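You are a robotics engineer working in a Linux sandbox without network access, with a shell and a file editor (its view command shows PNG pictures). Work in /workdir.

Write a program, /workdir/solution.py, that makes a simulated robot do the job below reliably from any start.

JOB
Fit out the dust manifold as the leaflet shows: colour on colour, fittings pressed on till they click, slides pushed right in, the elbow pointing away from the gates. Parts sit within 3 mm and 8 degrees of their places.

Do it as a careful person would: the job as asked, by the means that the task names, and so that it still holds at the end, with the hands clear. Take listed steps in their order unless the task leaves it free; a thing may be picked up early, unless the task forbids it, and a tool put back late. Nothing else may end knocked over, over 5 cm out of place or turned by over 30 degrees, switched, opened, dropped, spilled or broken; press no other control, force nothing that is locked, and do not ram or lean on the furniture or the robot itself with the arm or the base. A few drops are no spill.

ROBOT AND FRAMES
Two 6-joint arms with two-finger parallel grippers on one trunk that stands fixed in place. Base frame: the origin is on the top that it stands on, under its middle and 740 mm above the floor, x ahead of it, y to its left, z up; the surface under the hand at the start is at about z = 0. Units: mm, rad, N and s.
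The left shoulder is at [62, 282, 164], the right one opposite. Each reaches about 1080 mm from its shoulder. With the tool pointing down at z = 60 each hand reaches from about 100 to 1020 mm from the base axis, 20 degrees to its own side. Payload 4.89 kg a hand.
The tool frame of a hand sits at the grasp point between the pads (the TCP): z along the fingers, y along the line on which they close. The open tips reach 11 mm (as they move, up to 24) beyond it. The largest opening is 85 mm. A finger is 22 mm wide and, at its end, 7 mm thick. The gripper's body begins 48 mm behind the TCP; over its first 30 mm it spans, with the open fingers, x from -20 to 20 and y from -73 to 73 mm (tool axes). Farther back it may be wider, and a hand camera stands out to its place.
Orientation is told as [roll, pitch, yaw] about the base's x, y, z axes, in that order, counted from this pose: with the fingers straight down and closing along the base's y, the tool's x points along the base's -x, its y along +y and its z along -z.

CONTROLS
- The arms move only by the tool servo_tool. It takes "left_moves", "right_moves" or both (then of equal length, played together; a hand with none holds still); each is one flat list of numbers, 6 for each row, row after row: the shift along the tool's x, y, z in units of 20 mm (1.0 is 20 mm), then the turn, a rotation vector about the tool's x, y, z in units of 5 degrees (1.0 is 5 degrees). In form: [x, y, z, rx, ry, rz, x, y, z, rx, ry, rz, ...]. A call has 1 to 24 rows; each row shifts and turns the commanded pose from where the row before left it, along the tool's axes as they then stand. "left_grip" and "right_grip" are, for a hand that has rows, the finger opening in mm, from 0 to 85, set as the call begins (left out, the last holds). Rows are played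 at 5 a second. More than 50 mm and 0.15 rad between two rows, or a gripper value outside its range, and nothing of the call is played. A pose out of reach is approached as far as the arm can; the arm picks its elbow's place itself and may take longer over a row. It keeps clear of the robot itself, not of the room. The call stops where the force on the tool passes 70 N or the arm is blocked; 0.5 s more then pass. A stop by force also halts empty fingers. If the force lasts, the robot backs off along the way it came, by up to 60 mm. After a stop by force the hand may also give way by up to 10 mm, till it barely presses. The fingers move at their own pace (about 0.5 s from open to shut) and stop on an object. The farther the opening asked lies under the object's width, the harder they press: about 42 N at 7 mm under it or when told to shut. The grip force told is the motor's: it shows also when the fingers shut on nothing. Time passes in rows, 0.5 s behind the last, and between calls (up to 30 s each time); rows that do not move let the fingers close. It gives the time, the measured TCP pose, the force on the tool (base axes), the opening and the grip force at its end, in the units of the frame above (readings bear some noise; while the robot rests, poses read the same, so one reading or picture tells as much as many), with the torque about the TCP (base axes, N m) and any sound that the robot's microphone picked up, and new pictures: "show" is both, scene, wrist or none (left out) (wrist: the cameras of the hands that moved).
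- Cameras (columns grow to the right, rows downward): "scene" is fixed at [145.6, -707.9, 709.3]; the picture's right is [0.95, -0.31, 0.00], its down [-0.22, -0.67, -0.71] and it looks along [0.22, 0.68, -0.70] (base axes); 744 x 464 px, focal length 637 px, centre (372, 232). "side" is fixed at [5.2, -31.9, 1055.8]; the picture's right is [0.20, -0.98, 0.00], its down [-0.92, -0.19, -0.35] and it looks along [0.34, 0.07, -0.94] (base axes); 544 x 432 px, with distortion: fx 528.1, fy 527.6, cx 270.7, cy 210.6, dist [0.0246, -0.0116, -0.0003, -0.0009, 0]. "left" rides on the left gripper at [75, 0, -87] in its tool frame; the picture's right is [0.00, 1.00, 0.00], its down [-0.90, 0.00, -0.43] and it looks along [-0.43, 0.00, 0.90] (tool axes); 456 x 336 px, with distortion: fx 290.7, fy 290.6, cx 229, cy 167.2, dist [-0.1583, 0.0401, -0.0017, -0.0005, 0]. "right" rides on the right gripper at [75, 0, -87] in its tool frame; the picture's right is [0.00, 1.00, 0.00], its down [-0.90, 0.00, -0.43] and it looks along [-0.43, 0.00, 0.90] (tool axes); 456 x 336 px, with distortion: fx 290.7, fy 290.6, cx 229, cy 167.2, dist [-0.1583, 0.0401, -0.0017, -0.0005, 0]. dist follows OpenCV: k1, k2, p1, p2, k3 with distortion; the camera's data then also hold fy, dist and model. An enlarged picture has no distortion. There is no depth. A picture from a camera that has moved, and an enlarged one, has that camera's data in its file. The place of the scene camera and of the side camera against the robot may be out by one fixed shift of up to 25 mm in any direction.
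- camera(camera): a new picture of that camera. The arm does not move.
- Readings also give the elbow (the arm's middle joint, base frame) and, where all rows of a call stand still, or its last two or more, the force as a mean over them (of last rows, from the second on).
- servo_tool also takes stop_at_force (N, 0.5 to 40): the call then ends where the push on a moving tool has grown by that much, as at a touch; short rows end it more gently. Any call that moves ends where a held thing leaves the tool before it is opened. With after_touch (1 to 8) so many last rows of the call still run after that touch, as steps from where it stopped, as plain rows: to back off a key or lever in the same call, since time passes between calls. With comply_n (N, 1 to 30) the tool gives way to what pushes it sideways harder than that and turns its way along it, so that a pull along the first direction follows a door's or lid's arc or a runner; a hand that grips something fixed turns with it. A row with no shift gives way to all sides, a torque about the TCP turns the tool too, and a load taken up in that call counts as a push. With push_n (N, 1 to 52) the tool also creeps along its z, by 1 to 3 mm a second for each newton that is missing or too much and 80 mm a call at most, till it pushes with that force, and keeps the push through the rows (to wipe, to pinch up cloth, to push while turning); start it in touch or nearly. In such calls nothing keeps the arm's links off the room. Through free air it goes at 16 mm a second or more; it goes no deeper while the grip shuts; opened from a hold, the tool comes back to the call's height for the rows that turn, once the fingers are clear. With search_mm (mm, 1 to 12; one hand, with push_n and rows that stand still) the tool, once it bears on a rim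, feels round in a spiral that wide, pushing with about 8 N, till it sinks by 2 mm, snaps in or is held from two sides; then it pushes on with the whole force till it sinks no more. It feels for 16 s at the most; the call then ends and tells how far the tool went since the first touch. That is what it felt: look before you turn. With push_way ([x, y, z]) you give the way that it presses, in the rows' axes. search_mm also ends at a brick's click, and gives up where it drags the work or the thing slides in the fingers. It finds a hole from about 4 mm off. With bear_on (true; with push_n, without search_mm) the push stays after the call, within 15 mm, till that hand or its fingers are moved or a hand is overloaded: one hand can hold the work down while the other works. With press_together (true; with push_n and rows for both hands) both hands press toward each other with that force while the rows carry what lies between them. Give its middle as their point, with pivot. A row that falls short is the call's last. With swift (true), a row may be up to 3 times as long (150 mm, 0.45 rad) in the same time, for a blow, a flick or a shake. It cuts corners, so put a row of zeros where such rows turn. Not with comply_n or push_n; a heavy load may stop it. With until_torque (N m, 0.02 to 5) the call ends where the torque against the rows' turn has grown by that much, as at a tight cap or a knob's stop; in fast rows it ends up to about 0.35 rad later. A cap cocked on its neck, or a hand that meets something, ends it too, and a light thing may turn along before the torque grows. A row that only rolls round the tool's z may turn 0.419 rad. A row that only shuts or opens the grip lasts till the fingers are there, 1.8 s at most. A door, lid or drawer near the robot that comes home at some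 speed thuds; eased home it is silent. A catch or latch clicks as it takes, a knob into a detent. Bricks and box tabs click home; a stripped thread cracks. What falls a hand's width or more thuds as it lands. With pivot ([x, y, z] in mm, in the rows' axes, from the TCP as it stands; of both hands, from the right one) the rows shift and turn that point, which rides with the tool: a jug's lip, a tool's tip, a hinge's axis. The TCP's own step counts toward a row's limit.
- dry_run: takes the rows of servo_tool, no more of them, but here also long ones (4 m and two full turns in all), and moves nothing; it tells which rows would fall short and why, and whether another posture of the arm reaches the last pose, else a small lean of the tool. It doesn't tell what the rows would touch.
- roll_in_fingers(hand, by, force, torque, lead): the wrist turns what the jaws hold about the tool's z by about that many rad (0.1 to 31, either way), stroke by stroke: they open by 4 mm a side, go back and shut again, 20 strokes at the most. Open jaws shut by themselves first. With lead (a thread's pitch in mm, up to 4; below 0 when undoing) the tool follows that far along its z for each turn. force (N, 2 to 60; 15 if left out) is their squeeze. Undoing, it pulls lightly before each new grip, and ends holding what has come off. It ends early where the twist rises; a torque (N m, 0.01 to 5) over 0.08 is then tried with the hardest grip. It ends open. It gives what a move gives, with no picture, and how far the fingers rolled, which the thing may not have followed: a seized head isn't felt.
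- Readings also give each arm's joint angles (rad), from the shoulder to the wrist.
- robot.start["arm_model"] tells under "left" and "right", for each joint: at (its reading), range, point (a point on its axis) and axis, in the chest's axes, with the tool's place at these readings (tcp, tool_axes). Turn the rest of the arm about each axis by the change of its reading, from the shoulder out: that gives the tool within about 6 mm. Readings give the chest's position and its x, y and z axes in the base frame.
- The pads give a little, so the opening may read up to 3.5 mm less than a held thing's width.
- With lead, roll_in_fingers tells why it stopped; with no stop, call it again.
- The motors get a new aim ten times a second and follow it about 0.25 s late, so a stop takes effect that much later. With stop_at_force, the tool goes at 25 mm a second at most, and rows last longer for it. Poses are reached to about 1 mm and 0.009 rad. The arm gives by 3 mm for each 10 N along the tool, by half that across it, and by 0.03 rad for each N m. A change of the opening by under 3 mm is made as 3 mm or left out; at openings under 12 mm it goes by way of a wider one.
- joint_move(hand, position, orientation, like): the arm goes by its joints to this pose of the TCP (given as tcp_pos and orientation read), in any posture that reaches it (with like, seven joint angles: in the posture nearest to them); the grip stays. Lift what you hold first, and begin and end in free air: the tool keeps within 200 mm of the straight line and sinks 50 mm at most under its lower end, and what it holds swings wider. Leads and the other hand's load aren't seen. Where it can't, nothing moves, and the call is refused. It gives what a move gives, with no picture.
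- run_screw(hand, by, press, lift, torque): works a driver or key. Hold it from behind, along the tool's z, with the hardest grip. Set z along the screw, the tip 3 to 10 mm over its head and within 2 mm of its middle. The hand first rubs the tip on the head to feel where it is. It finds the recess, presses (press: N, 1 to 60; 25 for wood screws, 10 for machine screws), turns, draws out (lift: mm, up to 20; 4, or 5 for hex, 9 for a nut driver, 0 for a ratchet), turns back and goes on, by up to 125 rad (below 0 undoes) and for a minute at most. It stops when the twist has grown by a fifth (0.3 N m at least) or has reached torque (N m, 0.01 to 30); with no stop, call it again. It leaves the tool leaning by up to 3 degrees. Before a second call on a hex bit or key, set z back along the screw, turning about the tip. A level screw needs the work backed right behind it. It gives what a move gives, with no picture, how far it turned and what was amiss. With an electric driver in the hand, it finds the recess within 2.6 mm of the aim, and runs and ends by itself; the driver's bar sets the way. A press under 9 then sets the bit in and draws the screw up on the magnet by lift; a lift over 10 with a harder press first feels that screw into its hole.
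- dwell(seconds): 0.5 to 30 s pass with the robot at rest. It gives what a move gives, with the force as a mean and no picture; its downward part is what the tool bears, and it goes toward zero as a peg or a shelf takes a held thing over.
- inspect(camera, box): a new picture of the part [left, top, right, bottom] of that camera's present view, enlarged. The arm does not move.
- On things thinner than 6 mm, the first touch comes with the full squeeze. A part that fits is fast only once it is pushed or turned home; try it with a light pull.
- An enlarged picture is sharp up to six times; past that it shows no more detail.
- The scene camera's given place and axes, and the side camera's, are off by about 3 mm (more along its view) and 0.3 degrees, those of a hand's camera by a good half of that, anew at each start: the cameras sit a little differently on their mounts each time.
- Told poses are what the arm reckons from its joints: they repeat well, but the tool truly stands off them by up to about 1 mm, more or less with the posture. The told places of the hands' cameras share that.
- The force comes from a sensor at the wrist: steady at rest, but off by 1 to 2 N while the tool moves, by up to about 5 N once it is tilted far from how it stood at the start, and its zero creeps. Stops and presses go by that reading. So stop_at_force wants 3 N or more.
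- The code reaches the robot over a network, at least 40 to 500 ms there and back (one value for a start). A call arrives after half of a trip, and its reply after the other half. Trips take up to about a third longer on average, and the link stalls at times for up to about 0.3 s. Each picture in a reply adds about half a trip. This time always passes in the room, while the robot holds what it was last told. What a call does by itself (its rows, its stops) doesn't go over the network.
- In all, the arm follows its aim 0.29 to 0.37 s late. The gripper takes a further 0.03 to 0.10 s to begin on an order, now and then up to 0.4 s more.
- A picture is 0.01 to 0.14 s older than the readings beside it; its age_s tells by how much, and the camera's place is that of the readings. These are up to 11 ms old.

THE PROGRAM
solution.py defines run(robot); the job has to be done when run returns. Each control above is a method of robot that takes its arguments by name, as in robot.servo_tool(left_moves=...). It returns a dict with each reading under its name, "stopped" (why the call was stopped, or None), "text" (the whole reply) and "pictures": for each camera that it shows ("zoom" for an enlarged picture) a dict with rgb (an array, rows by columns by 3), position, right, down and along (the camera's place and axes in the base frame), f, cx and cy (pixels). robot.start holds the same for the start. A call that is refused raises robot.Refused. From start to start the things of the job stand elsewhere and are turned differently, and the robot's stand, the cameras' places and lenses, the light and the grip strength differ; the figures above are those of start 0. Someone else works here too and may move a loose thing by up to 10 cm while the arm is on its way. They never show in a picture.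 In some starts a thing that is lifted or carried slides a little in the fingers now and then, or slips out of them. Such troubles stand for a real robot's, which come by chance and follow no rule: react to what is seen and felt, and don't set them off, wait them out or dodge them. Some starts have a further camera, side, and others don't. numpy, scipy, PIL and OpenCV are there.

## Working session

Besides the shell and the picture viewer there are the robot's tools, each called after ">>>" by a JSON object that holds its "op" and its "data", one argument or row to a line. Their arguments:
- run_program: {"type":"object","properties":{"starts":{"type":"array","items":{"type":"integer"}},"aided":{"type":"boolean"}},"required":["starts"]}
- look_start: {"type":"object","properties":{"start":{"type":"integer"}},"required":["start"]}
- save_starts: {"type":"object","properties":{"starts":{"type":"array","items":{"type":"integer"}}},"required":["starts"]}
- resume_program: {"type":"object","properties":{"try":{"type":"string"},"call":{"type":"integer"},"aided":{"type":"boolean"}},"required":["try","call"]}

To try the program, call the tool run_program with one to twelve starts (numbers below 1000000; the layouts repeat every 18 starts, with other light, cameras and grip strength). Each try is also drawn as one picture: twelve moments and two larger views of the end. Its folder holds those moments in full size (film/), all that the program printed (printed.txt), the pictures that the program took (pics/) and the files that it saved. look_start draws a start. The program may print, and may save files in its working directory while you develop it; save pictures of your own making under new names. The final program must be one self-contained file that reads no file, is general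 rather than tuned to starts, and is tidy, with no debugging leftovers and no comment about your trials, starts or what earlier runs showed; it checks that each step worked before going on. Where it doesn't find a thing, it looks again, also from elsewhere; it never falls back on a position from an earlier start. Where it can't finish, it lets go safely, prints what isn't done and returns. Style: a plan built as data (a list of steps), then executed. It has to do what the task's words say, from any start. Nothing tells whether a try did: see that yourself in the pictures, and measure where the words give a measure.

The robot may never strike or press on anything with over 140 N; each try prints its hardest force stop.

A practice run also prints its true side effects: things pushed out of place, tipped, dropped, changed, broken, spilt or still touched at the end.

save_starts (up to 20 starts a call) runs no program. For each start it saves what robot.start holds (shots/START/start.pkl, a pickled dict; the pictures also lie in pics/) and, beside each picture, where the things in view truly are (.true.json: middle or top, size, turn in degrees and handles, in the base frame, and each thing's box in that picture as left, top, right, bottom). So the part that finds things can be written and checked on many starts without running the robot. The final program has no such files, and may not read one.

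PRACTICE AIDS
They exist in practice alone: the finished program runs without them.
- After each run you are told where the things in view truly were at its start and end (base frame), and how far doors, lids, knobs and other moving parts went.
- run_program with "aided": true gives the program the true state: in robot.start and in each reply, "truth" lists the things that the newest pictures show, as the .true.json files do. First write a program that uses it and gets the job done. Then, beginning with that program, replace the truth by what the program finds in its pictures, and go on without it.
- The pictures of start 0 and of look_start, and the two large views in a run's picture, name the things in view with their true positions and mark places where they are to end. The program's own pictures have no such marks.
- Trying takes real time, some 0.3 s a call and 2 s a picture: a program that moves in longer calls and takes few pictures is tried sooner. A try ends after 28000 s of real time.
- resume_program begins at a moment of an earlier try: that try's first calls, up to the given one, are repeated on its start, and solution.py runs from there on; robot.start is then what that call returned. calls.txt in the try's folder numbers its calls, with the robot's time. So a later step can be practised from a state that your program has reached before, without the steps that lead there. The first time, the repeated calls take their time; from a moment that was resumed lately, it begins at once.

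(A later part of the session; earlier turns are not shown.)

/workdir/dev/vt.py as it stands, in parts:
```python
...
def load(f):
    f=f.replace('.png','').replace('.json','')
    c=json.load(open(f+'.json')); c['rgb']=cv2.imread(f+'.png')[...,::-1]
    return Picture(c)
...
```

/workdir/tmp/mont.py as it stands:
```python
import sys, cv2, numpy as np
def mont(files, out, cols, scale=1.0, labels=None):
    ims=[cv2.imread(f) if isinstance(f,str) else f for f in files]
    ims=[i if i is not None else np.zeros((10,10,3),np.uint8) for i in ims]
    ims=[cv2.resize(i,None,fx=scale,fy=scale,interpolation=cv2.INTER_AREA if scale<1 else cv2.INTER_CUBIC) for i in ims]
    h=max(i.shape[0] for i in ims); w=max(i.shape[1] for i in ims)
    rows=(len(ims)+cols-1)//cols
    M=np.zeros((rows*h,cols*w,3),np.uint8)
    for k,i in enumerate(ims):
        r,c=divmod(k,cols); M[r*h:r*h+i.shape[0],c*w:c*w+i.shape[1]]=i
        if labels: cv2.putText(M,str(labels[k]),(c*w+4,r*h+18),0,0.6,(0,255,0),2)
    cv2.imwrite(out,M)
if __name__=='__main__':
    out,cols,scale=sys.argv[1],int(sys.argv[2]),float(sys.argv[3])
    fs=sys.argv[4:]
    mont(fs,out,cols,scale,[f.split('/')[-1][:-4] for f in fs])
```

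```bash
cd /workdir && cat src/70_hand.py src/75_find.py src/80_job.py
```

```text
# ======================================================================================
# A hand: its moves and its camera
# ======================================================================================

@dataclass(order=True)
class Option:
    """One of several ways that a hand could take, with the posture that the other arm needs for it."""
    cost: float
    index: int
    hand: "Hand" = field(compare=False)
    poses: np.ndarray = field(compare=False)
    rest: np.ndarray = field(compare=False)


class Hand:
    def __init__(self, world, side):
        start = world.robot.start
        self.world, self.side, self.other = world, side, None
        self.arm = Arm(start["arm_model"][side], np.asarray(start["chest position"]))
        self.load, self.load_pose, self.load_width = None, None, None   # its pose is in the tool frame
        self.read(start)
        self.lens = start["pictures"][side]
        self.camera = inverse(self.pose) @ Picture(self.lens).camera
        folded = self.arm.solve(shift((self.arm.origin * [1, 1, 0] + [370, -134, 260]) * self.arm.mirror) @ TOOL_DOWN)[0]
        self.rests = [np.r_[-np.radians(pan), folded[1:]] for pan in (55, 100, 145)]

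    def read(self, reply):
        if f"{self.side}_tcp_pos" in reply:
            R = Rotation.from_euler("xyz", reply[f"{self.side}_orientation"]).as_matrix()
            self.pose = pose(R, reply[f"{self.side}_tcp_pos"]) @ TOOL_DOWN
            self.joints = np.delete(reply[f"{self.side}_joint angles"], 2)
            self.gap, self.force = reply[f"{self.side}_finger_gap"], np.array(reply[f"{self.side}_wrist_force"])
        if self.load:
            self.load.pose = self.pose @ self.load_pose

    def holds_fast(self):
        return abs(self.gap - self.load_width + 1) < 4

    @property
    def held(self):
        return self.load and (self.load.kind, self.load_pose)

    def play(self, poses, gap=None, **manner):
        """Go through these tool poses, one in each row. Gives the last reply."""
        steps = [inverse(a) @ b for a, b in zip([self.pose, *poses], poses)]
        rows = [np.r_[step[:3, 3] / 20, np.degrees(rotvec_of(step)) / 5] for step in steps]
        if gap is not None:
            manner[f"{self.side}_grip"] = float(gap)
        for first in range(0, len(rows), 24):
            moves = {f"{self.side}_moves": np.ravel(rows[first:first + 24]).tolist()}
            reply = self.world.call("servo_tool", **moves, **manner)
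            if reply["stopped"]:
                break
        return reply

    def follow(self, poses, gap=None):
        """Play poses in free air, and make sure of the arrival."""
        reply = self.play(poses, gap)
        if reply["stopped"] or apart(self.pose, poses[-1])[0] > 6:
            raise Trouble(f"the {self.side} hand did not arrive: {reply['stopped'] or 'it fell short'}")

    def line(self, T, step=40):
        distance, angle = apart(self.pose, T)
        count = int(max(distance / step, angle / 7)) + 1
        return [between(self.pose, T, k / count) for k in range(1, count + 1)]

    def travel(self, posture):
        corners = self.world.route(self, posture)
        poses = []
        for a, b in zip(corners, corners[1:]):
            T = self.arm.chain(np.linspace(a, b, 41))[0]
            fastest = np.max([apart(*pair) for pair in zip(T, T[1:])], 0) * 40
            count = int(max(fastest[0] / 46, fastest[1] / 7.8, np.abs(b - a).max() / 0.2)) + 1
            poses += list(self.arm.chain(np.linspace(a, b, count + 1)[1:])[0])
        self.follow(poses)

    def set_gap(self, gap):
        self.play([self.pose], gap)

    def options(self, ways, gap, held=None, extra=0.0, without=(), rests=None, least=1.5):
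        """The ways (n, k, 4, 4: k tool poses each) that the arm can take, the cheapest first."""
        ways, rests = np.asarray(ways), self.other.rests if rests is None else rests
        Q = self.arm.solve(ways).reshape(len(ways), -1, 6)
        reached = np.flatnonzero(np.all(np.abs(Q - Q[:, :1]) < 1, (1, 2)))
        if not len(reached):
            return []
        Q = Q[reached]
        room = self.world.clearance(self, Q.reshape(-1, 6), gap, held, rests, without=without)
        room = room.reshape(len(rests), len(Q), -1).min(2)
        costs = (np.linalg.norm((Q[:, 0] - self.joints) * JOINT_LEVERS, axis=1)
                 + 0.5 * np.linalg.norm((np.array(rests) - self.other.joints) * JOINT_LEVERS, axis=1)[:, None]
                 + np.broadcast_to(extra, len(ways))[reached] + 12 * np.maximum(12 - room, 0) ** 2)
        costs[room < least] = np.inf
        return sorted(Option(costs[r, k], index, self, ways[index], rests[r])
                      for k, (index, r) in enumerate(zip(reached, costs.argmin(0))) if np.isfinite(costs[r, k]))

    def begin(self, option):
        """Get the other arm out of the way, and go to the first pose of the way."""
        if np.abs(self.other.joints - option.rest).max() > 0.05:
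            self.other.travel(option.rest)
        self.travel(self.arm.solve(option.poses[0])[0])

    def body(self, posture=None):
        """Centres and radii of the balls of the whole arm."""
        T, links = self.arm.chain(self.joints if posture is None else posture)
        centres, radii, _ = self.arm.link_balls(links)
        gripper = gripper_balls(self.gap)
        tool = placed(T if posture is not None else self.pose[None], gripper)
        return np.vstack([centres[0], tool[0]]), np.concatenate([radii, gripper[:, 3]])

    def look(self, subject=None, point=None, radius=None):
        """A picture of a thing: the whole view, or an enlarged one that reaches so far around a point."""
        if point is None:
            shot = self.world.call("camera", camera=self.side)["pictures"][self.side]
        else:
            lens, seen = self.lens, apply(inverse(self.pose @ self.camera), point)
            matrix = np.array([[lens["f"], 0, lens["cx"]], [0, lens.get("fy", lens["f"]), lens["cy"]], [0, 0, 1.0]])
            pixel = cv2.projectPoints(seen[None], np.zeros(3), np.zeros(3), matrix,
                                      np.array(lens.get("dist", np.zeros(5)), float))[0].ravel()
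            size = np.array(lens["rgb"].shape[1::-1])
            half = size / 2 * np.clip(2 * lens["f"] * radius / max(seen[2], 1) / size[1], 1 / 6, 0.98)
            middle = np.clip(pixel, half, size - half)
            box = np.round(np.r_[middle - half, middle + half]).astype(int).tolist()
            shot = self.world.call("inspect", camera=self.side, box=box)["pictures"]["zoom"]
        picture = Picture(shot)
        picture.mark_robot(*map(np.concatenate, zip(self.body(), self.other.body())))
        picture.screen_with(self.world.known((subject,)))
        return picture

    def viewpoints(self, point, distance):
        """Tool poses from which the camera has the point in the part of its view above the fingers."""
        sight = apply(self.camera, distance * unit([0, -0.13, 1]))
        return np.array([shift(point) @ turn(Z, yaw) @ turn(Y, pitch) @ turn(X, roll) @ TOOL_DOWN @ shift(-sight)
                         for yaw in range(0, 360, 20) for pitch in (-30, -15, 0, 15) for roll in (-20, 0, 20)])


def take_view(world, point, distance, wish=None, subject=None):
    """Bring a hand's camera to where it sees the point, and give that hand.

    wish(directions from the point to the eye) gives a further cost for each viewpoint.
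    """
    options = []
    for hand in world.hands:
        if not hand.load:
            poses = np.concatenate([hand.viewpoints(point, share * distance) for share in (1, 0.8)])
            eyes = (poses @ hand.camera)[:, :3, 3]
            extra = 4 * (distance - np.linalg.norm(eyes - point, axis=1)) + (wish(unit(eyes - point)) if wish else 0)
            options += hand.options(poses[:, None], hand.gap, extra=extra, least=FREE_AIR)
    for option in sorted(options):
        hand = option.hand
        eye = (option.poses[0] @ hand.camera)[:3, 3]
        sight = point + np.linspace(0.2, 0.8, 12)[:, None] * (eye - point)
        own, other = hand.body(hand.arm.solve(option.poses[0])), hand.other.body(option.rest)
        links = sum(Arm.BALLS[:5])
        centres, radii = np.vstack([own[0][:links], other[0]]), np.concatenate([own[1][:links], other[1]])
        if (min((cdist(sight, centres) - radii).min(), furniture_distance(sight).min()) > 20
                and world.things_distance(sight, (subject,)).min() > 10):
            hand.begin(option)
            return hand
    raise Trouble("no hand gets a view of the place")


# ======================================================================================
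# Finding things
# ======================================================================================

# Places to look at, the likelier ones first; together their views cover the table.
SPOTS = [(300, 0), (330, -330), (570, 0), (330, 280), (120, 250), (450, -400), (170, -280),
         (450, 330), (0, 180), (300, 520), (300, -560), (0, -180)]
SURE = 0.5   # least agreement of a pose with an enlarged picture


def find_missing(world):
    """Look till the places of all things are known: first where one was last seen, then all over."""
    def missing():
        return [thing for thing in world.things.values() if thing.pose is None and not thing.host]

    for sweep in range(3):
        spots = [thing.last_seen[:2] for thing in missing() if thing.last_seen is not None]
        side = unit([np.cos(2.2 * sweep), np.sin(2.2 * sweep), 2]) if sweep else Z
        for spot in spots + SPOTS:
            if not missing():
                return
            try:
                hand = take_view(world, np.array([*spot, 20.0]), 380 - 50 * sweep, lambda eyes: 4000 * (1 - eyes @ side))
            except Trouble:
                continue
            identify(world, hand, missing(), thorough=sweep > 0)
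    if missing():
        raise Trouble("could not find the " + ", ".join(thing.name for thing in missing()))


def identify(world, hand, wanted, thorough):
    """Search the hand's view for the wanted things, and check each match."""
    wide = hand.look()
    centre = wide.at_height(wide.size * [0.5, 0.45], 20)
    checked = []
    for thing in wanted:
        kind, small = thing.kind, thing.kind.radius < 100
        tumbled = small and (kind is ELBOW or thorough or thing.last_seen is not None)
        if thing.pose is not None:
            continue
        wide.screen_with(world.known())
        rotations = orientations(kind, 181, 30) if tumbled else orientations(kind, 25 * (kind is CUFF), 100)
        matches = search(wide, thing, rotations, centre, 290, 4,
                         lambda A, B: np.linalg.norm(apply(A, kind.middle) - apply(B, kind.middle)) > 30 * small)
        for score, T in matches:
            middle = apply(T, kind.middle)
            if thing.pose is not None or score < 0.3:
                break
            if not small:
                check_large(world, wide, thing, T)
            elif all(np.linalg.norm(middle - other) > 20 for other in checked):
                checked.append(middle)
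                check_part(world, hand.look(None, middle, 62), thing.colour, middle, tumbled)


def check_large(world, picture, thing, T):
    shape = thing.kind.shape
    T = fit([picture], shape, T, (10, 7, 5, 3, 2), ON_TABLE)
    points, tangents = picture.outline(shape, T)
    if thing.kind is BASE:
        colours = spigot_colours(picture, T)
        if colours and agreement([picture], shape, T, 2) > SURE:
            world.spigot_colours = colours
            world.relocate(thing, T)
    elif min(np.sum(np.abs(tangents[:, 0]) > 0.9), 2 * np.sum(np.abs(tangents[:, 0]) < 0.1)) > 20:
        if agreement([picture], shape, T, 3) > SURE:
            thing.pose = T


def check_part(world, picture, colour, point, tumbled):
    """Tell which part of that colour lies at the point, if any, and note its pose."""
    alike = [thing for thing in world.things.values() if thing.colour == colour]
    rivals = {thing.kind: thing for thing in alike}
    score, T, kind = max(((*recognise(picture, thing, point, 16, 181 if tumbled or kind is ELBOW else 26), kind)
                          for kind, thing in rivals.items()), key=lambda match: match[0])
    for thing in alike:
        if score > SURE and thing.kind is kind and thing.pose is None:
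            thing.pose = T
            if kind is GATE:
                read_front(world, thing, picture)
            return


def refit(picture, thing, freedom=FREE):
    """The pose of a thing that lies about where it is thought to be, as (agreement, pose)."""
    shape, best = thing.kind.shape, (0, thing.pose)
    axes = picture.camera[:3, :3].T
    nudges = [HERE] + [shift(way * 7 * axis) for axis in axes[:2] for way in (-1, 1)]
    if freedom is FREE:
        nudges += [about(thing.middle, turn(axis, way * 14)) for axis in axes for way in (-1, 1)]
    for nudge in nudges:
        T = fit([picture], shape, nudge @ thing.pose, (4, 3) + FINE + (0.5,), freedom)
        best = max(best, (agreement([picture], shape, T), T), key=lambda match: match[0])
        if best[0] > 0.65:
            break
    return best[0], thing.kind.aligned(best[1], thing.pose)


def read_front(world, gate, picture):
    """Turn the gate's frame to its lettered face if that shows. Gives the normals of the blank faces."""
    blank = []
    for T in gate.pose @ GATE.turns:
        face = apply(T, (0, -28, 6.5))
        sight = face + np.linspace(0.05, 0.4, 15)[:, None] * (picture.eye - face)
        ripple = lettering(picture, T)
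        if ripple is not None and world.things_distance(sight, (gate,)).min() > 1:
            if ripple > 0.07:
                gate.pose, gate.front_known = T, True
            elif ripple < 0.035:
                blank.append(-T[:3, 1])
    return blank


def look_again(world, hand, part):
    """Measure a part that lies on the table anew. Gives the picture, or None if the part has gone."""
    picture = hand.look(part, part.middle, part.kind.radius + 16)
    anew = recognise(picture, part, part.middle, 16, 181 if tilt_of(part.pose) > 26 else 26)
    score, T = max(anew, refit(picture, part), key=lambda match: match[0])
    if score < SURE:
        part.lose()
        return None
    part.front_known &= part.kind.difference(T, part.pose) < 8
    part.pose = part.kind.aligned(T, part.pose)
    return picture


def find_front(world, gate):
    """Look at the gate's sides till the one with the slot is known."""
    blank = []
    for attempt in range(6):
        unseen = [T for T in gate.pose @ GATE.turns if all(-T[:3, 1] @ normal < 0.7 for normal in blank)]
        if len(unseen) == 1 and not gate.front_known:
            gate.pose, gate.front_known = unseen[0], True
        if gate.front_known:
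            return
        normals = np.array([-T[:3, 1] for T in unseen or gate.pose @ GATE.turns])
        weights = world.random.uniform(0.8, 1.2, len(normals)) ** attempt
        hand = take_view(world, gate.middle, 260, lambda eyes: -1500 * np.clip(eyes @ normals.T / 0.1 - 2.7, 0, 1) @ weights, gate)
        picture = look_again(world, hand, gate)
        if not picture:
            raise Trouble(f"the {gate.name} is not where it was")
        blank += read_front(world, gate, picture)
    raise Trouble(f"could not see the slot of the {gate.name}")


# ======================================================================================
# The job
# ======================================================================================

def all_things():
    things = [Thing("base", BASE, "pale"), Thing("leaflet", LEAFLET, "white"), Thing("elbow", ELBOW, "grey")]
    things += [Thing(f"cap {k}", CAP, "black") for k in (1, 2)]
    things += [Thing(f"slide {k}", SLIDE, "black") for k in (1, 2, 3)]
    for colour in SPIGOT_X:
        things += [Thing(f"{colour} gate", GATE, colour), Thing(f"{colour} cuff", CUFF, colour)]
    return things


def draw_back(world):
    """Bring both hands under the shelf's height, then back from the wall."""
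    for hand in world.hands:
        x, _, z = hand.pose[:3, 3]
        low = shift(0, 0, min(0, 288 - z)) @ hand.pose
        for goal in (low, shift(min(0, 400 - x), 0, 0) @ low):
            if apart(hand.pose, goal)[0] > 2:
                hand.follow(hand.line(goal))
```

View /workdir/start0/pics/000_scene.png

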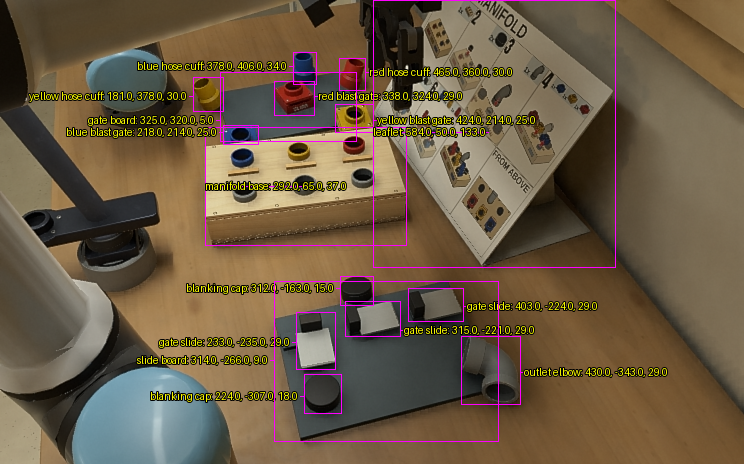

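```bash
cd /workdir && cat dev/fake.py; echo ------; cat dev/vt.py; echo -----; ls runs dev shots; ls shots/0 shots/0/pics; cat shots/0/pics/*scene*.true.json | head -c 3500
```

```text
import glob,pickle,sys,os,time,json
exec(''.join(open(f).read() for f in sorted(glob.glob('/workdir/src/*.py'))))
class Fake:
    class Refused(Exception): pass
    def __init__(s,k):
        s.start=pickle.load(open(f'/workdir/shots/{k}/start.pkl','rb')); s.st=dict(s.start); s.t=0; s.trace=[]
        s.arm={h:Arm(s.start['arm_model'][h],np.array(s.start['chest position'])) for h in ('left','right')}
        for a in s.arm.values(): a.low-=0.03; a.high+=0.03
    def servo_tool(s,**k):
        for h in ('left','right'):
            if h+'_moves' in k:
                T=pose(Rotation.from_euler('xyz',s.st[h+'_orientation']).as_matrix(),s.st[h+'_tcp_pos'])@TOOL_DOWN
                rows=np.reshape(k[h+'_moves'],(-1,6)); s.t+=len(rows)*.2+.8
                for r in rows:
                    assert np.linalg.norm(r[:3])*20<=50 and np.radians(np.linalg.norm(r[3:])*5)<=.15,r
                    T=T@pose(twist(np.radians(r[3:]*5)),r[:3]*20); q=s.arm[h].solve(T)[0]; assert not np.isnan(q).any(); s.trace.append((h,T[:3,3]))
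                s.st[h+'_tcp_pos']=T[:3,3]; s.st[h+'_orientation']=Rotation.from_matrix((T@TOOL_DOWN)[:3,:3]).as_euler('xyz'); s.st[h+'_joint angles']=np.insert(q,2,0)
                if h+'_grip' in k: s.st[h+'_finger_gap']=k[h+'_grip']
        return dict(s.st)
if __name__=='__main__':
    for k in (0,4,15,16):
        r=Fake(k); w=World(r,all_things()); draw_back(w)
        for s in [(330,-330),(310,0),(330,280),(120,260),(440,-400),(200,-300)]:
            t=time.time(); h=take_view(w,np.array([*s,20.]),380); print(k,s,h.side,h.pose[:3,3].round(),(h.pose@h.camera)[:3,3].round(),h.joints.round(2),h.other.joints[0].round(2),round(time.time()-t,1),round(r.t))
    print(h.rests[0],h.arm.chain(h.rests)[0][:,:3,3])
------
import json,glob,sys,os,pickle,time
exec(''.join(open(f).read() for f in sorted(glob.glob('/workdir/src/*.py'))))
def load(f):
    f=f.replace('.png','').replace('.json','')
    c=json.load(open(f+'.json')); c['rgb']=cv2.imread(f+'.png')[...,::-1]
    return Picture(c)
def dataset():
    out={}
    for f in sorted(glob.glob('/workdir/runs/00[89]_*/data.pkl')):
        out[int(f.split('start')[1].split('/')[0])]=pickle.load(open(f,'rb'))
    return dict(sorted(out.items()))
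def pic(e):
    p=Picture(e['shot']); p.mark_robot(*e['body']); return p
def draw(pic,items,s=2,col=(0,255,0)):
    im=cv2.resize(np.clip(pic.rgb[...,::-1],0,255).astype(np.uint8),None,fx=s,fy=s,interpolation=cv2.INTER_CUBIC)
    for shape,T in items:
        l,t=pic.outline(shape,T)
        for u in pic.project(apply(T,l))[0]:
            u=((u+.5)*s-.5); cv2.circle(im,(int(u[0]*16),int(u[1]*16)),int(12*min(s,1.5)),col,-1,cv2.LINE_AA,4)
    return im
sys.path.insert(0,'/workdir/tmp')
from mont import mont
def desc(T): return f"at {T[:3,3].round(1)} yaw {heading(T[:3,0]):.1f} tilt {angle_between(T[:3,2],Z):.1f}"
def rect(pic,T,xr,yr,s=4,grid=10):
    xs=np.arange(xr[0],xr[1],1/s)+.5/s; ys=np.arange(yr[1],yr[0],-1/s)-.5/s
    G=np.stack([*np.meshgrid(xs,ys),np.zeros((len(ys),len(xs)))],-1)
    im=np.ascontiguousarray(np.clip(sample(pic.rgb,pic.project(apply(T,G))[0]),0,255)[...,::-1].astype(np.uint8))
    for x in range(int(np.ceil(xr[0]/grid))*grid,xr[1],grid):
        for y in range(int(np.ceil(yr[0]/grid))*grid,yr[1],grid):
            cv2.circle(im,(int((x-xr[0])*s),int((yr[1]-y)*s)),2 if x==0 or y==0 else 1,(0,255,0),-1)
    return im
-----
dev:
build.sh
bundle.py
c1.py
c2.py
e1.py
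e2.py
e3.py
e4.py
fake.py
m1.py
m2.py
m3.py
m4.py
m5.py
m6.py
m7.py
m8.py
s1.py
s2.py
s3.py
s4.py
s5.py
tri.py
vt.py
xlib.py

runs:
002_start1
003_start1
004_start1
005_start1
005_start4
006_start1
007_start1
008_start0
008_start5
009_start1
009_start10
009_start11
009_start12
009_start13
009_start14
009_start15
009_start16
009_start3
009_start4
009_start6
009_start7
010_start1

shots:
0
1
10
11
12
13
14
15
16
17
2
3
4
5
6
7
8
9
shots/0:
pics
start.pkl

shots/0/pics:
000_left.json
000_left.png
000_left.true.json
000_right.json
000_right.png
000_right.true.json
000_scene.json
000_scene.png
000_scene.true.json
000_side.json
000_side.png
000_side.true.json
{"time_s": 0.0, "things": [{"name": "manifold base", "centre": [292.0, 65.0, 37.0], "size": [300.0, 170.0, 74.0], "yaw": 172.0, "tilt": 0, "foot_top_z": [0.0, 74.0], "box": [205, 127, 406, 245]}, {"name": "gate slide", "centre": [233.0, -235.0, 29.0], "size": [43.0, 67.0, 24.0], "yaw": 174.0, "tilt": 0, "foot_top_z": [17.0, 41.0], "box": [296, 312, 335, 369]}, {"name": "gate slide", "centre": [315.0, -221.0, 29.0], "size": [43.0, 67.0, 24.0], "yaw": -92.0, "tilt": 0, "foot_top_z": [17.0, 41.0], "box": [345, 301, 400, 336]}, {"name": "gate slide", "centre": [403.0, -224.0, 29.0], "size": [43.0, 67.0, 24.0], "yaw": -92.0, "tilt": 0, "foot_top_z": [17.0, 41.0], "box": [408, 288, 463, 321]}, {"name": "red blast gate", "centre": [338.0, 324.0, 29.0], "size": [56.0, 56.0, 39.0], "yaw": 11.0, "tilt": 0, "foot_top_z": [9.0, 48.0], "box": [274, 81, 314, 115]}, {"name": "red hose cuff", "centre": [465.0, 360.0, 30.0], "size": [44.0, 44.0, 50.0], "yaw": -4.0, "tilt": 17, "foot_top_z": [0.0, 61.0], "box": [339, 58, 365, 90]}, {"name": "yellow blast gate", "centre": [424.0, 214.0, 25.0], "size": [56.0, 56.0, 39.0], "yaw": -93.0, "tilt":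 13, "foot_top_z": [0.0, 51.0], "box": [335, 104, 373, 132]}, {"name": "yellow hose cuff", "centre": [181.0, 378.0, 30.0], "size": [44.0, 44.0, 50.0], "yaw": -60.0, "tilt": 15, "foot_top_z": [-2.0, 61.0], "box": [193, 77, 223, 111]}, {"name": "blue blast gate", "centre": [218.0, 214.0, 25.0], "size": [56.0, 56.0, 39.0], "yaw": -3.0, "tilt": 12, "foot_top_z": [0.0, 51.0], "box": [223, 125, 258, 144]}, {"name": "blue hose cuff", "centre": [378.0, 406.0, 34.0], "size": [44.0, 44.0, 50.0], "yaw": -36.0, "tilt": 0, "foot_top_z": [9.0, 59.0], "box": [293, 52, 316, 84]}, {"name": "outlet elbow", "centre": [430.0, -343.0, 29.0], "size": [44.0, 64.0, 68.0], "yaw": -9.0, "tilt": 98, "foot_top_z": [1.0, 58.0], "box": [461, 336, 520, 404]}, {"name": "blanking cap", "centre": [224.0, -307.0, 18.0], "size": [44.0, 44.0, 18.0], "yaw": -92.0, "tilt": 0, "foot_top_z": [9.0, 27.0], "box": [304, 374, 341, 413]}, {"name": "blanking cap", "centre": [312.0, -163.0, 15.0], "size": [44.0, 44.0, 18.0], "yaw": -94.0, "tilt": 16, "foot_top_z": [0.0, 30.0], "box": [340, 276, 373, 305]}, {"name": "leaflet", "centre": [584.0, 50.0, 133.0], "size": [420.0, 193.0, 265.0], "yaw": -86.0, "tilt": 0, "foot_top_z": [0.0, 265.0], "box": [373, 0, 615, 267]}, {"name": "slide board", "centre": [314.0, -266.0, 9.0], "size": [180.0, 250.0, 17.0], "yaw": -92.0, "tilt": 0, "foot_top_z": [0.0, 17.0], "box": [274, 281, 498, 441]}, {"name": "gate board", "centre": [325.0, 320.0, 5.0], "size": [180.0, 250.0, 9.0], "yaw": -90.0, "tilt": 0, "foot_top_z": [0.0, 9.0], "box": [220, 72, 356, 141]}]}
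```

```bash
cd /workdir && python3 - <<'E'
import json,glob
for k in range(18):
    seen={}
    for f in sorted(glob.glob(f'shots/{k}/pics/*.true.json')):
        for t in json.load(open(f))['things']:
            seen[(t['name'],tuple(t['centre']))]=t
    s=''
    for (n,c),t in seen.items():
        if 'board' in n: continue
        ab={'manifold base':'B','gate slide':'s','blanking cap':'c','outlet elbow':'E','leaflet':'L'}.get(n) or n[0]+('G' if 'gate' in n else 'C')
        s+=f" {ab}({c[0]:.0f},{c[1]:.0f}"+(f" y{t['yaw']:.0f}" if ab in 'BsL' else '')+(f" t{t['tilt']}" if t['tilt'] else '')+')'
    print(k,s)
E
cat dev/e4.py | head -120
```

```text
0  B(292,65 y172) s(233,-235 y174) s(315,-221 y-92) s(403,-224 y-92) rG(338,324) rC(465,360 t17) yG(424,214 t13) yC(181,378 t15) bG(218,214 t12) bC(378,406) E(430,-343 t98) c(224,-307) c(312,-163 t16) L(584,50 y-86)
1  B(261,-15 y-86) s(186,-238 y-97) s(274,-249 y-97) s(361,-260 y-97) rG(285,225) rC(371,342) yG(394,215) yC(107,285) bG(163,212) bC(279,359) E(358,-406 t95) c(200,-306) c(263,-339) L(542,-13 y-90)
2  B(266,-31 y126) s(187,-265 y-90) s(278,-277 y2 t15) s(400,-276 y101 t17) rG(293,239) rC(396,287) yG(399,190 t13) yC(86,234) bG(187,225) bC(235,377 t16) E(472,-373 t98) c(187,-355) c(275,-355) L(556,-47 y-89)
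3  B(337,-68 y-92) s(244,-301 y-88) s(331,-297 y-88) s(419,-294 y-88) rG(315,239) rC(419,322 t21) yG(448,167) yC(187,281 t20) bG(213,154) bC(410,251) E(413,-358 t98) c(267,-374) c(336,-387) L(596,-67 y-90)
4  B(342,-64 y-12) s(295,-257 y-96) s(383,-267 y-96) s(470,-277 y-96) rG(379,161 t11) rC(490,378 t14) yG(463,225) yC(201,336) bG(283,216) bC(375,315) E(475,-387 t105) c(286,-347) c(384,-349) L(640,-59 y-90)
5  B(347,-5 y-165) s(287,-265 y-90) s(384,-194 y-93) s(479,-264 y-42) rG(375,225) rC(304,327) yG(490,179 t12) yC(171,330) bG(276,184) bC(473,297) E(518,-334 t154) c(305,-208 t16) c(320,-343) L(657,7 y-90)
6  B(238,-29 y122) s(174,-270 y148) s(275,-265 y-90) s(402,-258 y-11) rG(275,225) rC(415,341 t18) yG(363,225) yC(51,265) bG(187,225) bC(275,315) E(359,-408 t80) c(187,-355) c(275,-355) L(543,24 y-94)
7  B(243,8 y-146) s(187,-215 y-90) s(298,-203 y-132 t16) s(396,-205 y97 t20) rG(278,280) rC(415,374 t16) yG(366,286) yC(42,290) bG(188,233) bC(328,381) E(390,-296 t93) c(193,-275) c(275,-305) L(549,76 y-90)
8  B(258,-39 y-86) s(187,-265 y-90) s(275,-265 y-90) s(404,-250 y166 t21) rG(275,225) rC(398,367 t15) yG(372,194) yC(40,292) bG(149,181 t11) bC(226,358) E(442,-469 t98) c(187,-355) c(275,-355) L(544,1 y-88)
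9  B(261,-48 y164) s(178,-298 y76) s(295,-230 y40) s(362,-315 y-94) rG(275,175) rC(415,280 t18) yG(401,140 t11) yC(129,288 t14) bG(187,175) bC(275,265) E(359,-389 t98) c(180,-392) c(268,-398) L(545,-70 y-90)
10  B(268,53 y175) s(187,-265 y-90) s(275,-265 y-90) s(363,-265 y-90) rG(275,225) rC(412,316 t21) yG(377,242) yC(183,329) bG(154,225) bC(272,341) E(416,-381 t116) c(187,-355) c(266,-336) L(555,-47 y-89)
11  B(402,14 y-74) s(287,-215 y-90) s(375,-215 y-90) s(463,-215 y-90) rG(341,296) rC(504,414 t15) yG(516,303 t12) yC(234,341 t16) bG(254,238 t12) bC(429,377) E(459,-367 t113) c(287,-305) c(375,-305) L(648,17 y-92)
12  B(288,22 y11) s(230,-265 y134) s(331,-213 y24 t14) s(447,-213 y-39 t17) rG(334,220) rC(452,336) yG(422,213) yC(135,296) bG(238,244) bC(343,342) E(456,-390 t75) c(246,-351) c(333,-345) L(595,-20 y-90)
13  B(327,-94 y-83) s(237,-315 y-90) s(325,-315 y-90) s(413,-315 y-90) rG(325,175) rC(462,252 t20) yG(422,149) yC(141,283) bG(224,136) bC(278,324 t18) E(484,-415 t114) c(260,-398) c(325,-405) L(598,-119 y-88)
14  B(299,-97 y-11) s(258,-350 y-97) s(344,-358 y55) s(433,-370 y-97) rG(325,125) rC(408,253) yG(461,138 t12) yC(97,146) bG(204,74 t10) bC(271,251) E(461,-479 t91) c(248,-440) c(336,-450) L(606,-104 y-89)
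15  B(304,-85 y-77) s(187,-315 y-90) s(275,-315 y-90) s(363,-315 y-90) rG(274,188) rC(348,282) yG(396,175) yC(-19,185) bG(173,148) bC(275,265) E(439,-448 t154) c(229,-386) c(316,-401) L(542,-123 y-92)
16  B(364,-15 y-118) s(283,-252 y-97) s(385,-239 y-63 t14) s(503,-267 y3 t19) rG(375,225) rC(461,379 t15) yG(463,225) yC(124,185) bG(285,247) bC(300,346) E(453,-367 t105) c(273,-341) c(363,-324) L(648,18 y-93)
17  B(244,-51 y177) s(187,-315 y-90) s(276,-254 y-92 t15) s(399,-289 y94 t18) rG(294,144) rC(355,245) yG(388,134 t12) yC(56,166) bG(184,148) bC(357,325 t17) E(407,-444 t76) c(205,-396) c(275,-405) L(559,-98 y-90)
import sys,pickle
def run(robot):
    sys.stdout=open('log.txt','w',buffering=1)
    x=X_(robot); rng=np.random.default_rng(int(robot.start['pictures']['left']['rgb'].sum())); out=[]
    x.line('left',[380,300,245]); x.line('right',[380,-300,245])
    def probe(h,p2,R2,tag):
        rows=x.rows([x.pose(h),(np.array(p2,float),R2)])
        p,R=x.pose(h); w=Rot.from_matrix(R.T@R2).as_rotvec()
        P=[(p+(np.array(p2)-p)*t,R@rv(w*t)) for t in np.linspace(0,1,25)]
        r=robot.dry_run(**{h+'_moves':[float(v) for r in x.rows(P) for v in r]})
        out.append((tag,h,P,x.q('left'),x.q('right'),x.last['left_finger_gap'],x.last['right_finger_gap'],r['text']))
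        if len(out)<4: print(r)
    for k in range(70):
        a=rng.uniform(-1.6,0.6); rr=rng.uniform(130,200)
        probe('left',[60+rr*np.cos(a),420+rr*np.sin(a),rng.uniform(30,200)],Rz(rng.uniform(0,6.3))@down(0,rng.choice([0,20,35]))@Rz(rng.uniform(0,6.3)) if k%2 else down(rng.uniform(-150,150)),'self')
    for k in range(30):
        probe('left',[rng.uniform(-20,60),rng.uniform(-30,100),rng.uniform(40,250)],down(rng.uniform(-170,100)),'pole')
    x.go('right',[200,-700,280],down(-90))
    for k in range(30):
        a=rng.uniform(0.2,2); rr=rng.uniform(60,120)
        probe('left',[60+rr*np.cos(a),-420+rr*np.sin(a),rng.uniform(30,60)],down(rng.uniform(-170,70)),'other')
    C=np.array([300,0,200.])
    for flip in (0,180):
        G=Rx(np.radians(45))@down(90 if flip==0 else -90)
        x.go('right',C-G[:,2]*16.5,G,grip=44)
        for yaw in (0,170,90):
            Rr=Rx(np.radians(-45))@down(yaw)
            x.go('left',C-Rr[:,2]*130,Rr,grip=60)
            probe('left',C+Rr[:,2]*0,Rr,f'hand{flip},{yaw}')
            print(out[-1][0],out[-1][-1])
        x.go('left',[380,300,245],down(0))
    pickle.dump(out,open('probes.pkl','wb'))
X_=X
```

```bash
cd /workdir && cat dev/e3.py; ls runs/006_start1; cat runs/006_start1/printed.txt | cut -c1-420 | head -90
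```

```text
import sys
def run(robot):
    sys.stdout=open('log.txt','w',buffering=1)
    x=X(robot)
    B=lambda a,b,z: np.array([261,-15,62.])+Rz(np.radians(-86.3))@[a,b,z]
    def pick(h,p,yaw,w):
        p=np.array(p,float)+[0,0,tip(w)]
        x.go(h,p+[0,0,130],down(yaw),grip=w+24); x.line(h,p+[0,0,30]); x.brief(h,x.line(h,p),'at'); x.brief(h,x.grip(h,w-10),'grip'); x.line(h,p+[0,0,150])
    def show(h,o,s,dz):
        C=np.array([300,-s*100,200.])
        x.go(h,C+[0,0,dz],down(0)); aim(x,o,C+[0,s*190,0],C,[s,0,0])
        x.zoom(o,C,42); x.call('camera',camera=h)
        x.go(h,C+[0,0,dz],down(s*90)); x.zoom(o,C,42)
        R=Rx(s*0.9)@down(s*90); x.go(h,C-R[:,2]*dz,R); x.zoom(o,C,42)
        x.go(h,C+[0,0,dz],down(0))
        x.go(o,[330,s*480,270],down(s*10))
    def press(h,p,yaw,w):
        p=np.array(p)+[0,0,tip(w)]
        x.go(h,p+[0,0,70],down(yaw)); x.line(h,p+[0,0,22],down(yaw)); x.brief(h,x.line(h,p+[0,0,20],down(yaw)),'hover'); print('goal',p)
        x.call('inspect',camera=h,box=[129,170,329,320])
        x.brief(h,x.line(h,p-[0,0,3],down(yaw),step=5,stop_at_force=4),'touch')
        for n in (8,14,22,32,42):
            x.brief(h,x.play(h,[[0]*6]*5,push_n=n),f'push{n}')
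        x.call('inspect',camera=h,box=[129,170,329,320])
        x.brief(h,x.grip(h,w+20),'open'); x.line(h,p+[0,0,110])
    x.line('left',[380,380,270]); x.line('right',[380,-300,250])
    pick('right',[263,-339,12],-45,44); show('right','left',1,25)
    press('right',B(90,48.5,3),-30,44)
    x.go('right',[330,-480,270],down(-10))
    pick('left',[285,225,9+12],-4,56); show('left','right',-1,15)
    press('left',B(-90,-36.5,12),3.7,56)
    pick('left',[371,342,9+28],0,36); show('left','right',-1,25)
    press('left',B(-90,-36.5,27+28),3.7,36)
    x.go('left',[330,480,270],down(10))
    c=np.array([361,-260,17.])+Rz(np.radians(-97))@[0,-19.5-12,4]
    pick('right',c,-7,28); show('right','left',1,15)
    x.call('camera',camera='scene')
calls.txt
film
film.png
log.txt
pics
printed.txt
solution.py
```

```bash
cd /workdir && cat runs/006_start1/log.txt | cut -c1-330 | head -70; cat runs/006_start1/calls.txt | cut -c1-200 | sed -n 25,60p
```

```text
at t 8.4 pos [263.5, -339.4, 58.1] ori [-0.007, -0.003, -0.787] F [0.1, 0.0, 0.3] T [-0.01, 0.02, 0.0] gap 68.0 0.1 | None | ["right hand out of reach, approached as far as the arm can: row 1 (row 1: the arm would meet the robot's body; short by 23.0 mm and 0.0 rad)", "right joints allow a turn about the tool's z of: [2.443, 0.0
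grip t 9.7 pos [263.4, -339.4, 58.0] ori [-0.007, -0.003, -0.787] F [0.0, 0.1, 0.3] T [-0.02, 0.0, 0.0] gap 34.0 0.0 | None | ["right joints allow a turn about the tool's z of: [2.443, 0.0]"]
hover t 36.7 pos [315.6, -101.3, 107.8] ori [0.0, -0.005, -0.525] F [0.1, -0.7, -0.1] T [0.09, 0.01, 0.0] gap 34.0 0.0 | None | ["right joints allow a turn about the tool's z of: [1.92, -4.014]"]
goal [ 315.20681523 -101.68258869   87.5       ]
STOPPED stopped in row 5 (right hand): the force on the tool changed by as much as was asked; the commanded pose now lies on the row's line, as far along as the tool got
touch t 38.8 pos [316.1, -101.3, 96.5] ori [0.003, 0.007, -0.527] F [-0.2, -0.1, 1.3] T [-0.01, -0.01, 0.02] gap 34.0 0.0 | stopped in row 5 (right hand): the force on the tool changed by as much as was asked; the commanded pose now lies on the row's line, as far along as the tool got | ["right joints allow a turn about the tool
push8 t 40.7 pos [316.2, -101.1, 96.3] ori [0.002, 0.007, -0.527] F [-1.2, -0.6, 8.6] T [-0.1, 0.13, 0.0] gap 34.4 1.2 | None | ["right joints allow a turn about the tool's z of: [1.92, -4.014]"]
push14 t 42.6 pos [315.8, -101.8, 95.8] ori [-0.002, 0.007, -0.527] F [-2.3, -1.6, 12.1] T [-0.16, 0.17, -0.02] gap 34.9 1.5 | None | ["right joints allow a turn about the tool's z of: [1.92, -4.014]"]
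push22 t 44.5 pos [315.7, -101.9, 95.3] ori [-0.007, 0.005, -0.527] F [-4.9, -4.3, 23.3] T [-0.42, 0.4, -0.02] gap 35.9 5.7 | None | ["right joints allow a turn about the tool's z of: [1.92, -4.014]"]
push32 t 47.4 pos [316.2, -102.0, 94.1] ori [-0.015, 0.001, -0.527] F [-4.7, -7.1, 32.2] T [-0.52, 0.32, -0.03] gap 36.8 14.1 | None | ["right joints allow a turn about the tool's z of: [1.92, -4.014]"]
push42 t 49.9 pos [317.3, -100.1, 85.0] ori [0.021, 0.0, -0.527] F [2.2, 2.9, 17.0] T [0.23, -0.14, 0.03] gap 35.9 6.6 | None | ["right joints allow a turn about the tool's z of: [1.92, -4.014]"]
open t 52.6 pos [317.4, -99.6, 86.0] ori [0.021, -0.005, -0.527] F [0.0, -0.2, 0.4] T [0.03, 0.0, 0.01] gap 63.6 0.0 | None | ["right joints allow a turn about the tool's z of: [1.92, -4.014]"]
at t 62.3 pos [285.5, 224.7, 41.7] ori [0.0, 0.005, -0.066] F [0.5, -0.2, -0.1] T [0.03, 0.06, 0.02] gap 80.4 0.0 | None | ["left joints allow a turn about the tool's z of: [3.142, -2.793]"]
grip t 63.6 pos [285.5, 224.7, 41.8] ori [0.0, 0.001, -0.068] F [0.8, -0.8, 0.4] T [0.11, 0.09, 0.02] gap 56.1 33.5 | None | ["left joints allow a turn about the tool's z of: [3.142, -2.793]"]
hover t 90.1 pos [219.0, 72.6, 114.5] ori [-0.002, 0.002, 0.062] F [-0.3, -0.1, -0.2] T [0.02, -0.06, 0.03] gap 56.1 34.7 | None | ["left joints allow a turn about the tool's z of: [3.84, -2.094]"]
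goal [218.76817219  72.45697639  94.25      ]
STOPPED stopped in row 4 (left hand): the force on the tool changed by as much as was asked; the commanded pose now lies on the row's line, as far along as the tool got
touch t 92.2 pos [218.6, 72.1, 103.6] ori [-0.002, 0.003, 0.071] F [0.3, -0.6, -1.2] T [-0.04, 0.08, -0.01] gap 56.1 33.5 | stopped in row 4 (left hand): the force on the tool changed by as much as was asked; the commanded pose now lies on the row's line, as far along as the tool got | ["left joints allow a turn about the tool's
push8 t 94.1 pos [218.9, 71.8, 95.9] ori [0.002, 0.002, 0.072] F [-2.5, -0.8, 9.7] T [-0.11, 0.14, 0.02] gap 56.1 34.1 | None | ["left joints allow a turn about the tool's z of: [3.84, -2.094]"]
push14 t 96.0 pos [219.1, 71.6, 95.9] ori [0.002, 0.002, 0.07] F [-3.2, -0.2, 13.5] T [-0.09, 0.15, 0.02] gap 56.1 33.9 | None | ["left joints allow a turn about the tool's z of: [3.84, -2.094]"]
push22 t 97.9 pos [218.8, 71.3, 94.9] ori [0.002, 0.002, 0.07] F [-5.1, 2.1, 22.5] T [-0.03, 0.18, 0.01] gap 56.1 34.4 | None | ["left joints allow a turn about the tool's z of: [3.84, -2.094]", 'heard: snap']
push32 t 99.8 pos [219.1, 71.5, 93.5] ori [0.002, 0.0, 0.07] F [-6.7, 3.4, 30.1] T [0.04, 0.11, 0.01] gap 56.1 34.8 | None | ["left joints allow a turn about the tool's z of: [3.84, -2.094]"]
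push42 t 101.8 pos [219.1, 71.4, 92.3] ori [0.009, -0.003, 0.07] F [-5.6, 2.1, 40.2] T [0.45, 0.15, 0.07] gap 55.6 35.7 | None | ["left joints allow a turn about the tool's z of: [3.84, -2.094]"]
open t 104.3 pos [219.4, 71.4, 87.7] ori [0.003, -0.005, 0.07] F [0.3, -0.2, -0.2] T [0.02, 0.03, 0.03] gap 76.4 0.1 | None | ["left joints allow a turn about the tool's z of: [3.84, -2.094]"]
at t 110.9 pos [371.1, 341.6, 59.9] ori [0.0, 0.002, 0.002] F [0.3, -0.4, 0.0] T [0.07, 0.05, 0.01] gap 60.5 0.0 | None | ["left joints allow a turn about the tool's z of: [2.793, -3.142]"]
grip t 112.2 pos [371.1, 341.8, 60.1] ori [0.0, 0.0, 0.001] F [0.8, -0.6, 0.5] T [0.08, 0.09, 0.02] gap 37.2 35.7 | None | ["left joints allow a turn about the tool's z of: [2.793, -3.142]"]
hover t 139.0 pos [218.7, 72.1, 159.6] ori [-0.004, -0.003, 0.07] F [0.5, 0.4, -0.6] T [-0.05, 0.05, 0.02] gap 37.2 35.5 | None | ["left joints allow a turn about the tool's z of: [3.84, -2.094]"]
goal [218.76817219  72.45697639 140.3       ]
STOPPED stopped in row 5 (left hand): the force on the tool changed by as much as was asked; the commanded pose now lies on the row's line, as far along as the tool got
touch t 141.2 pos [218.2, 71.9, 147.8] ori [-0.005, -0.005, 0.07] F [0.6, -0.3, -1.1] T [-0.06, 0.15, 0.0] gap 37.2 34.9 | stopped in row 5 (left hand): the force on the tool changed by as much as was asked; the commanded pose now lies on the row's line, as far along as the tool got | ["left joints allow a turn about the tool's 
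push8 t 143.0 pos [218.6, 72.0, 141.5] ori [-0.003, 0.005, 0.068] F [-0.8, -2.3, 5.5] T [-0.19, 0.21, 0.02] gap 37.2 35.2 | None | ["left joints allow a turn about the tool's z of: [3.84, -2.094]"]
push14 t 144.9 pos [218.7, 71.9, 141.4] ori [-0.003, 0.005, 0.068] F [-2.1, -0.7, 13.5] T [-0.15, 0.23, 0.0] gap 37.2 36.0 | None | ["left joints allow a turn about the tool's z of: [3.84, -2.094]"]
push22 t 146.9 pos [219.5, 71.9, 139.9] ori [-0.004, 0.002, 0.071] F [0.0, 0.2, 19.9] T [-0.1, 0.16, 0.08] gap 36.8 34.4 | None | ["left joints allow a turn about the tool's z of: [3.84, -2.094]"]
push32 t 148.8 pos [219.3, 71.7, 136.5] ori [-0.003, 0.0, 0.063] F [-2.6, 3.1, 32.0] T [0.12, 0.39, 0.0] gap 35.3 37.3 | None | ["left joints allow a turn about the tool's z of: [3.84, -2.094]", 'heard: snap']
push42 t 150.7 pos [219.7, 71.6, 132.1] ori [-0.003, -0.002, 0.063] F [-5.1, 4.4, 42.4] T [0.2, 0.31, -0.02] gap 35.3 36.8 | None | ["left joints allow a turn about the tool's z of: [3.84, -2.094]"]
open t 152.8 pos [219.6, 71.7, 132.1] ori [-0.003, -0.002, 0.063] F [0.5, -0.4, 0.1] T [0.06, 0.08, 0.03] gap 56.1 0.0 | None | ["left joints allow a turn about the tool's z of: [3.84, -2.094]"]
at t 162.4 pos [329.5, -257.1, 44.6] ori [0.0, -0.002, -0.122] F [-0.1, -0.1, 0.4] T [0.01, -0.01, 0.01] gap 51.7 0.0 | None | ["right joints allow a turn about the tool's z of: [2.793, -3.142]"]
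grip t 163.9 pos [329.4, -256.9, 44.6] ori [0.002, -0.002, -0.122] F [-0.5, -0.1, 0.7] T [0.0, -0.07, 0.0] gap 27.9 33.8 | None | ["right joints allow a turn about the tool's z of: [2.793, -3.142]"]
25 44.5 s servo_tool
26 47.4 s servo_tool
27 49.9 s servo_tool
28 50.1 s inspect
29 52.6 s servo_tool
30 54.2 s servo_tool
31 57.3 s servo_tool
32 59.7 s servo_tool
33 61.2 s servo_tool
34 62.3 s servo_tool
35 63.6 s servo_tool
36 65.3 s servo_tool
37 66.8 s servo_tool
38 71.0 s servo_tool
39 71.3 s inspect
40 71.7 s camera
41 74.9 s servo_tool
42 75.3 s inspect
43 78.0 s servo_tool
44 78.3 s inspect
45 82.3 s servo_tool
46 86.3 s servo_tool
47 87.7 s servo_tool
48 89.0 s servo_tool
49 90.1 s servo_tool
50 90.5 s inspect
51 92.2 s servo_tool
52 94.1 s servo_tool
53 96.0 s servo_tool
54 97.9 s servo_tool
55 99.8 s servo_tool
56 101.8 s servo_tool
57 102.0 s inspect
58 104.3 s servo_tool
59 105.8 s servo_tool
60 108.3 s servo_tool
```

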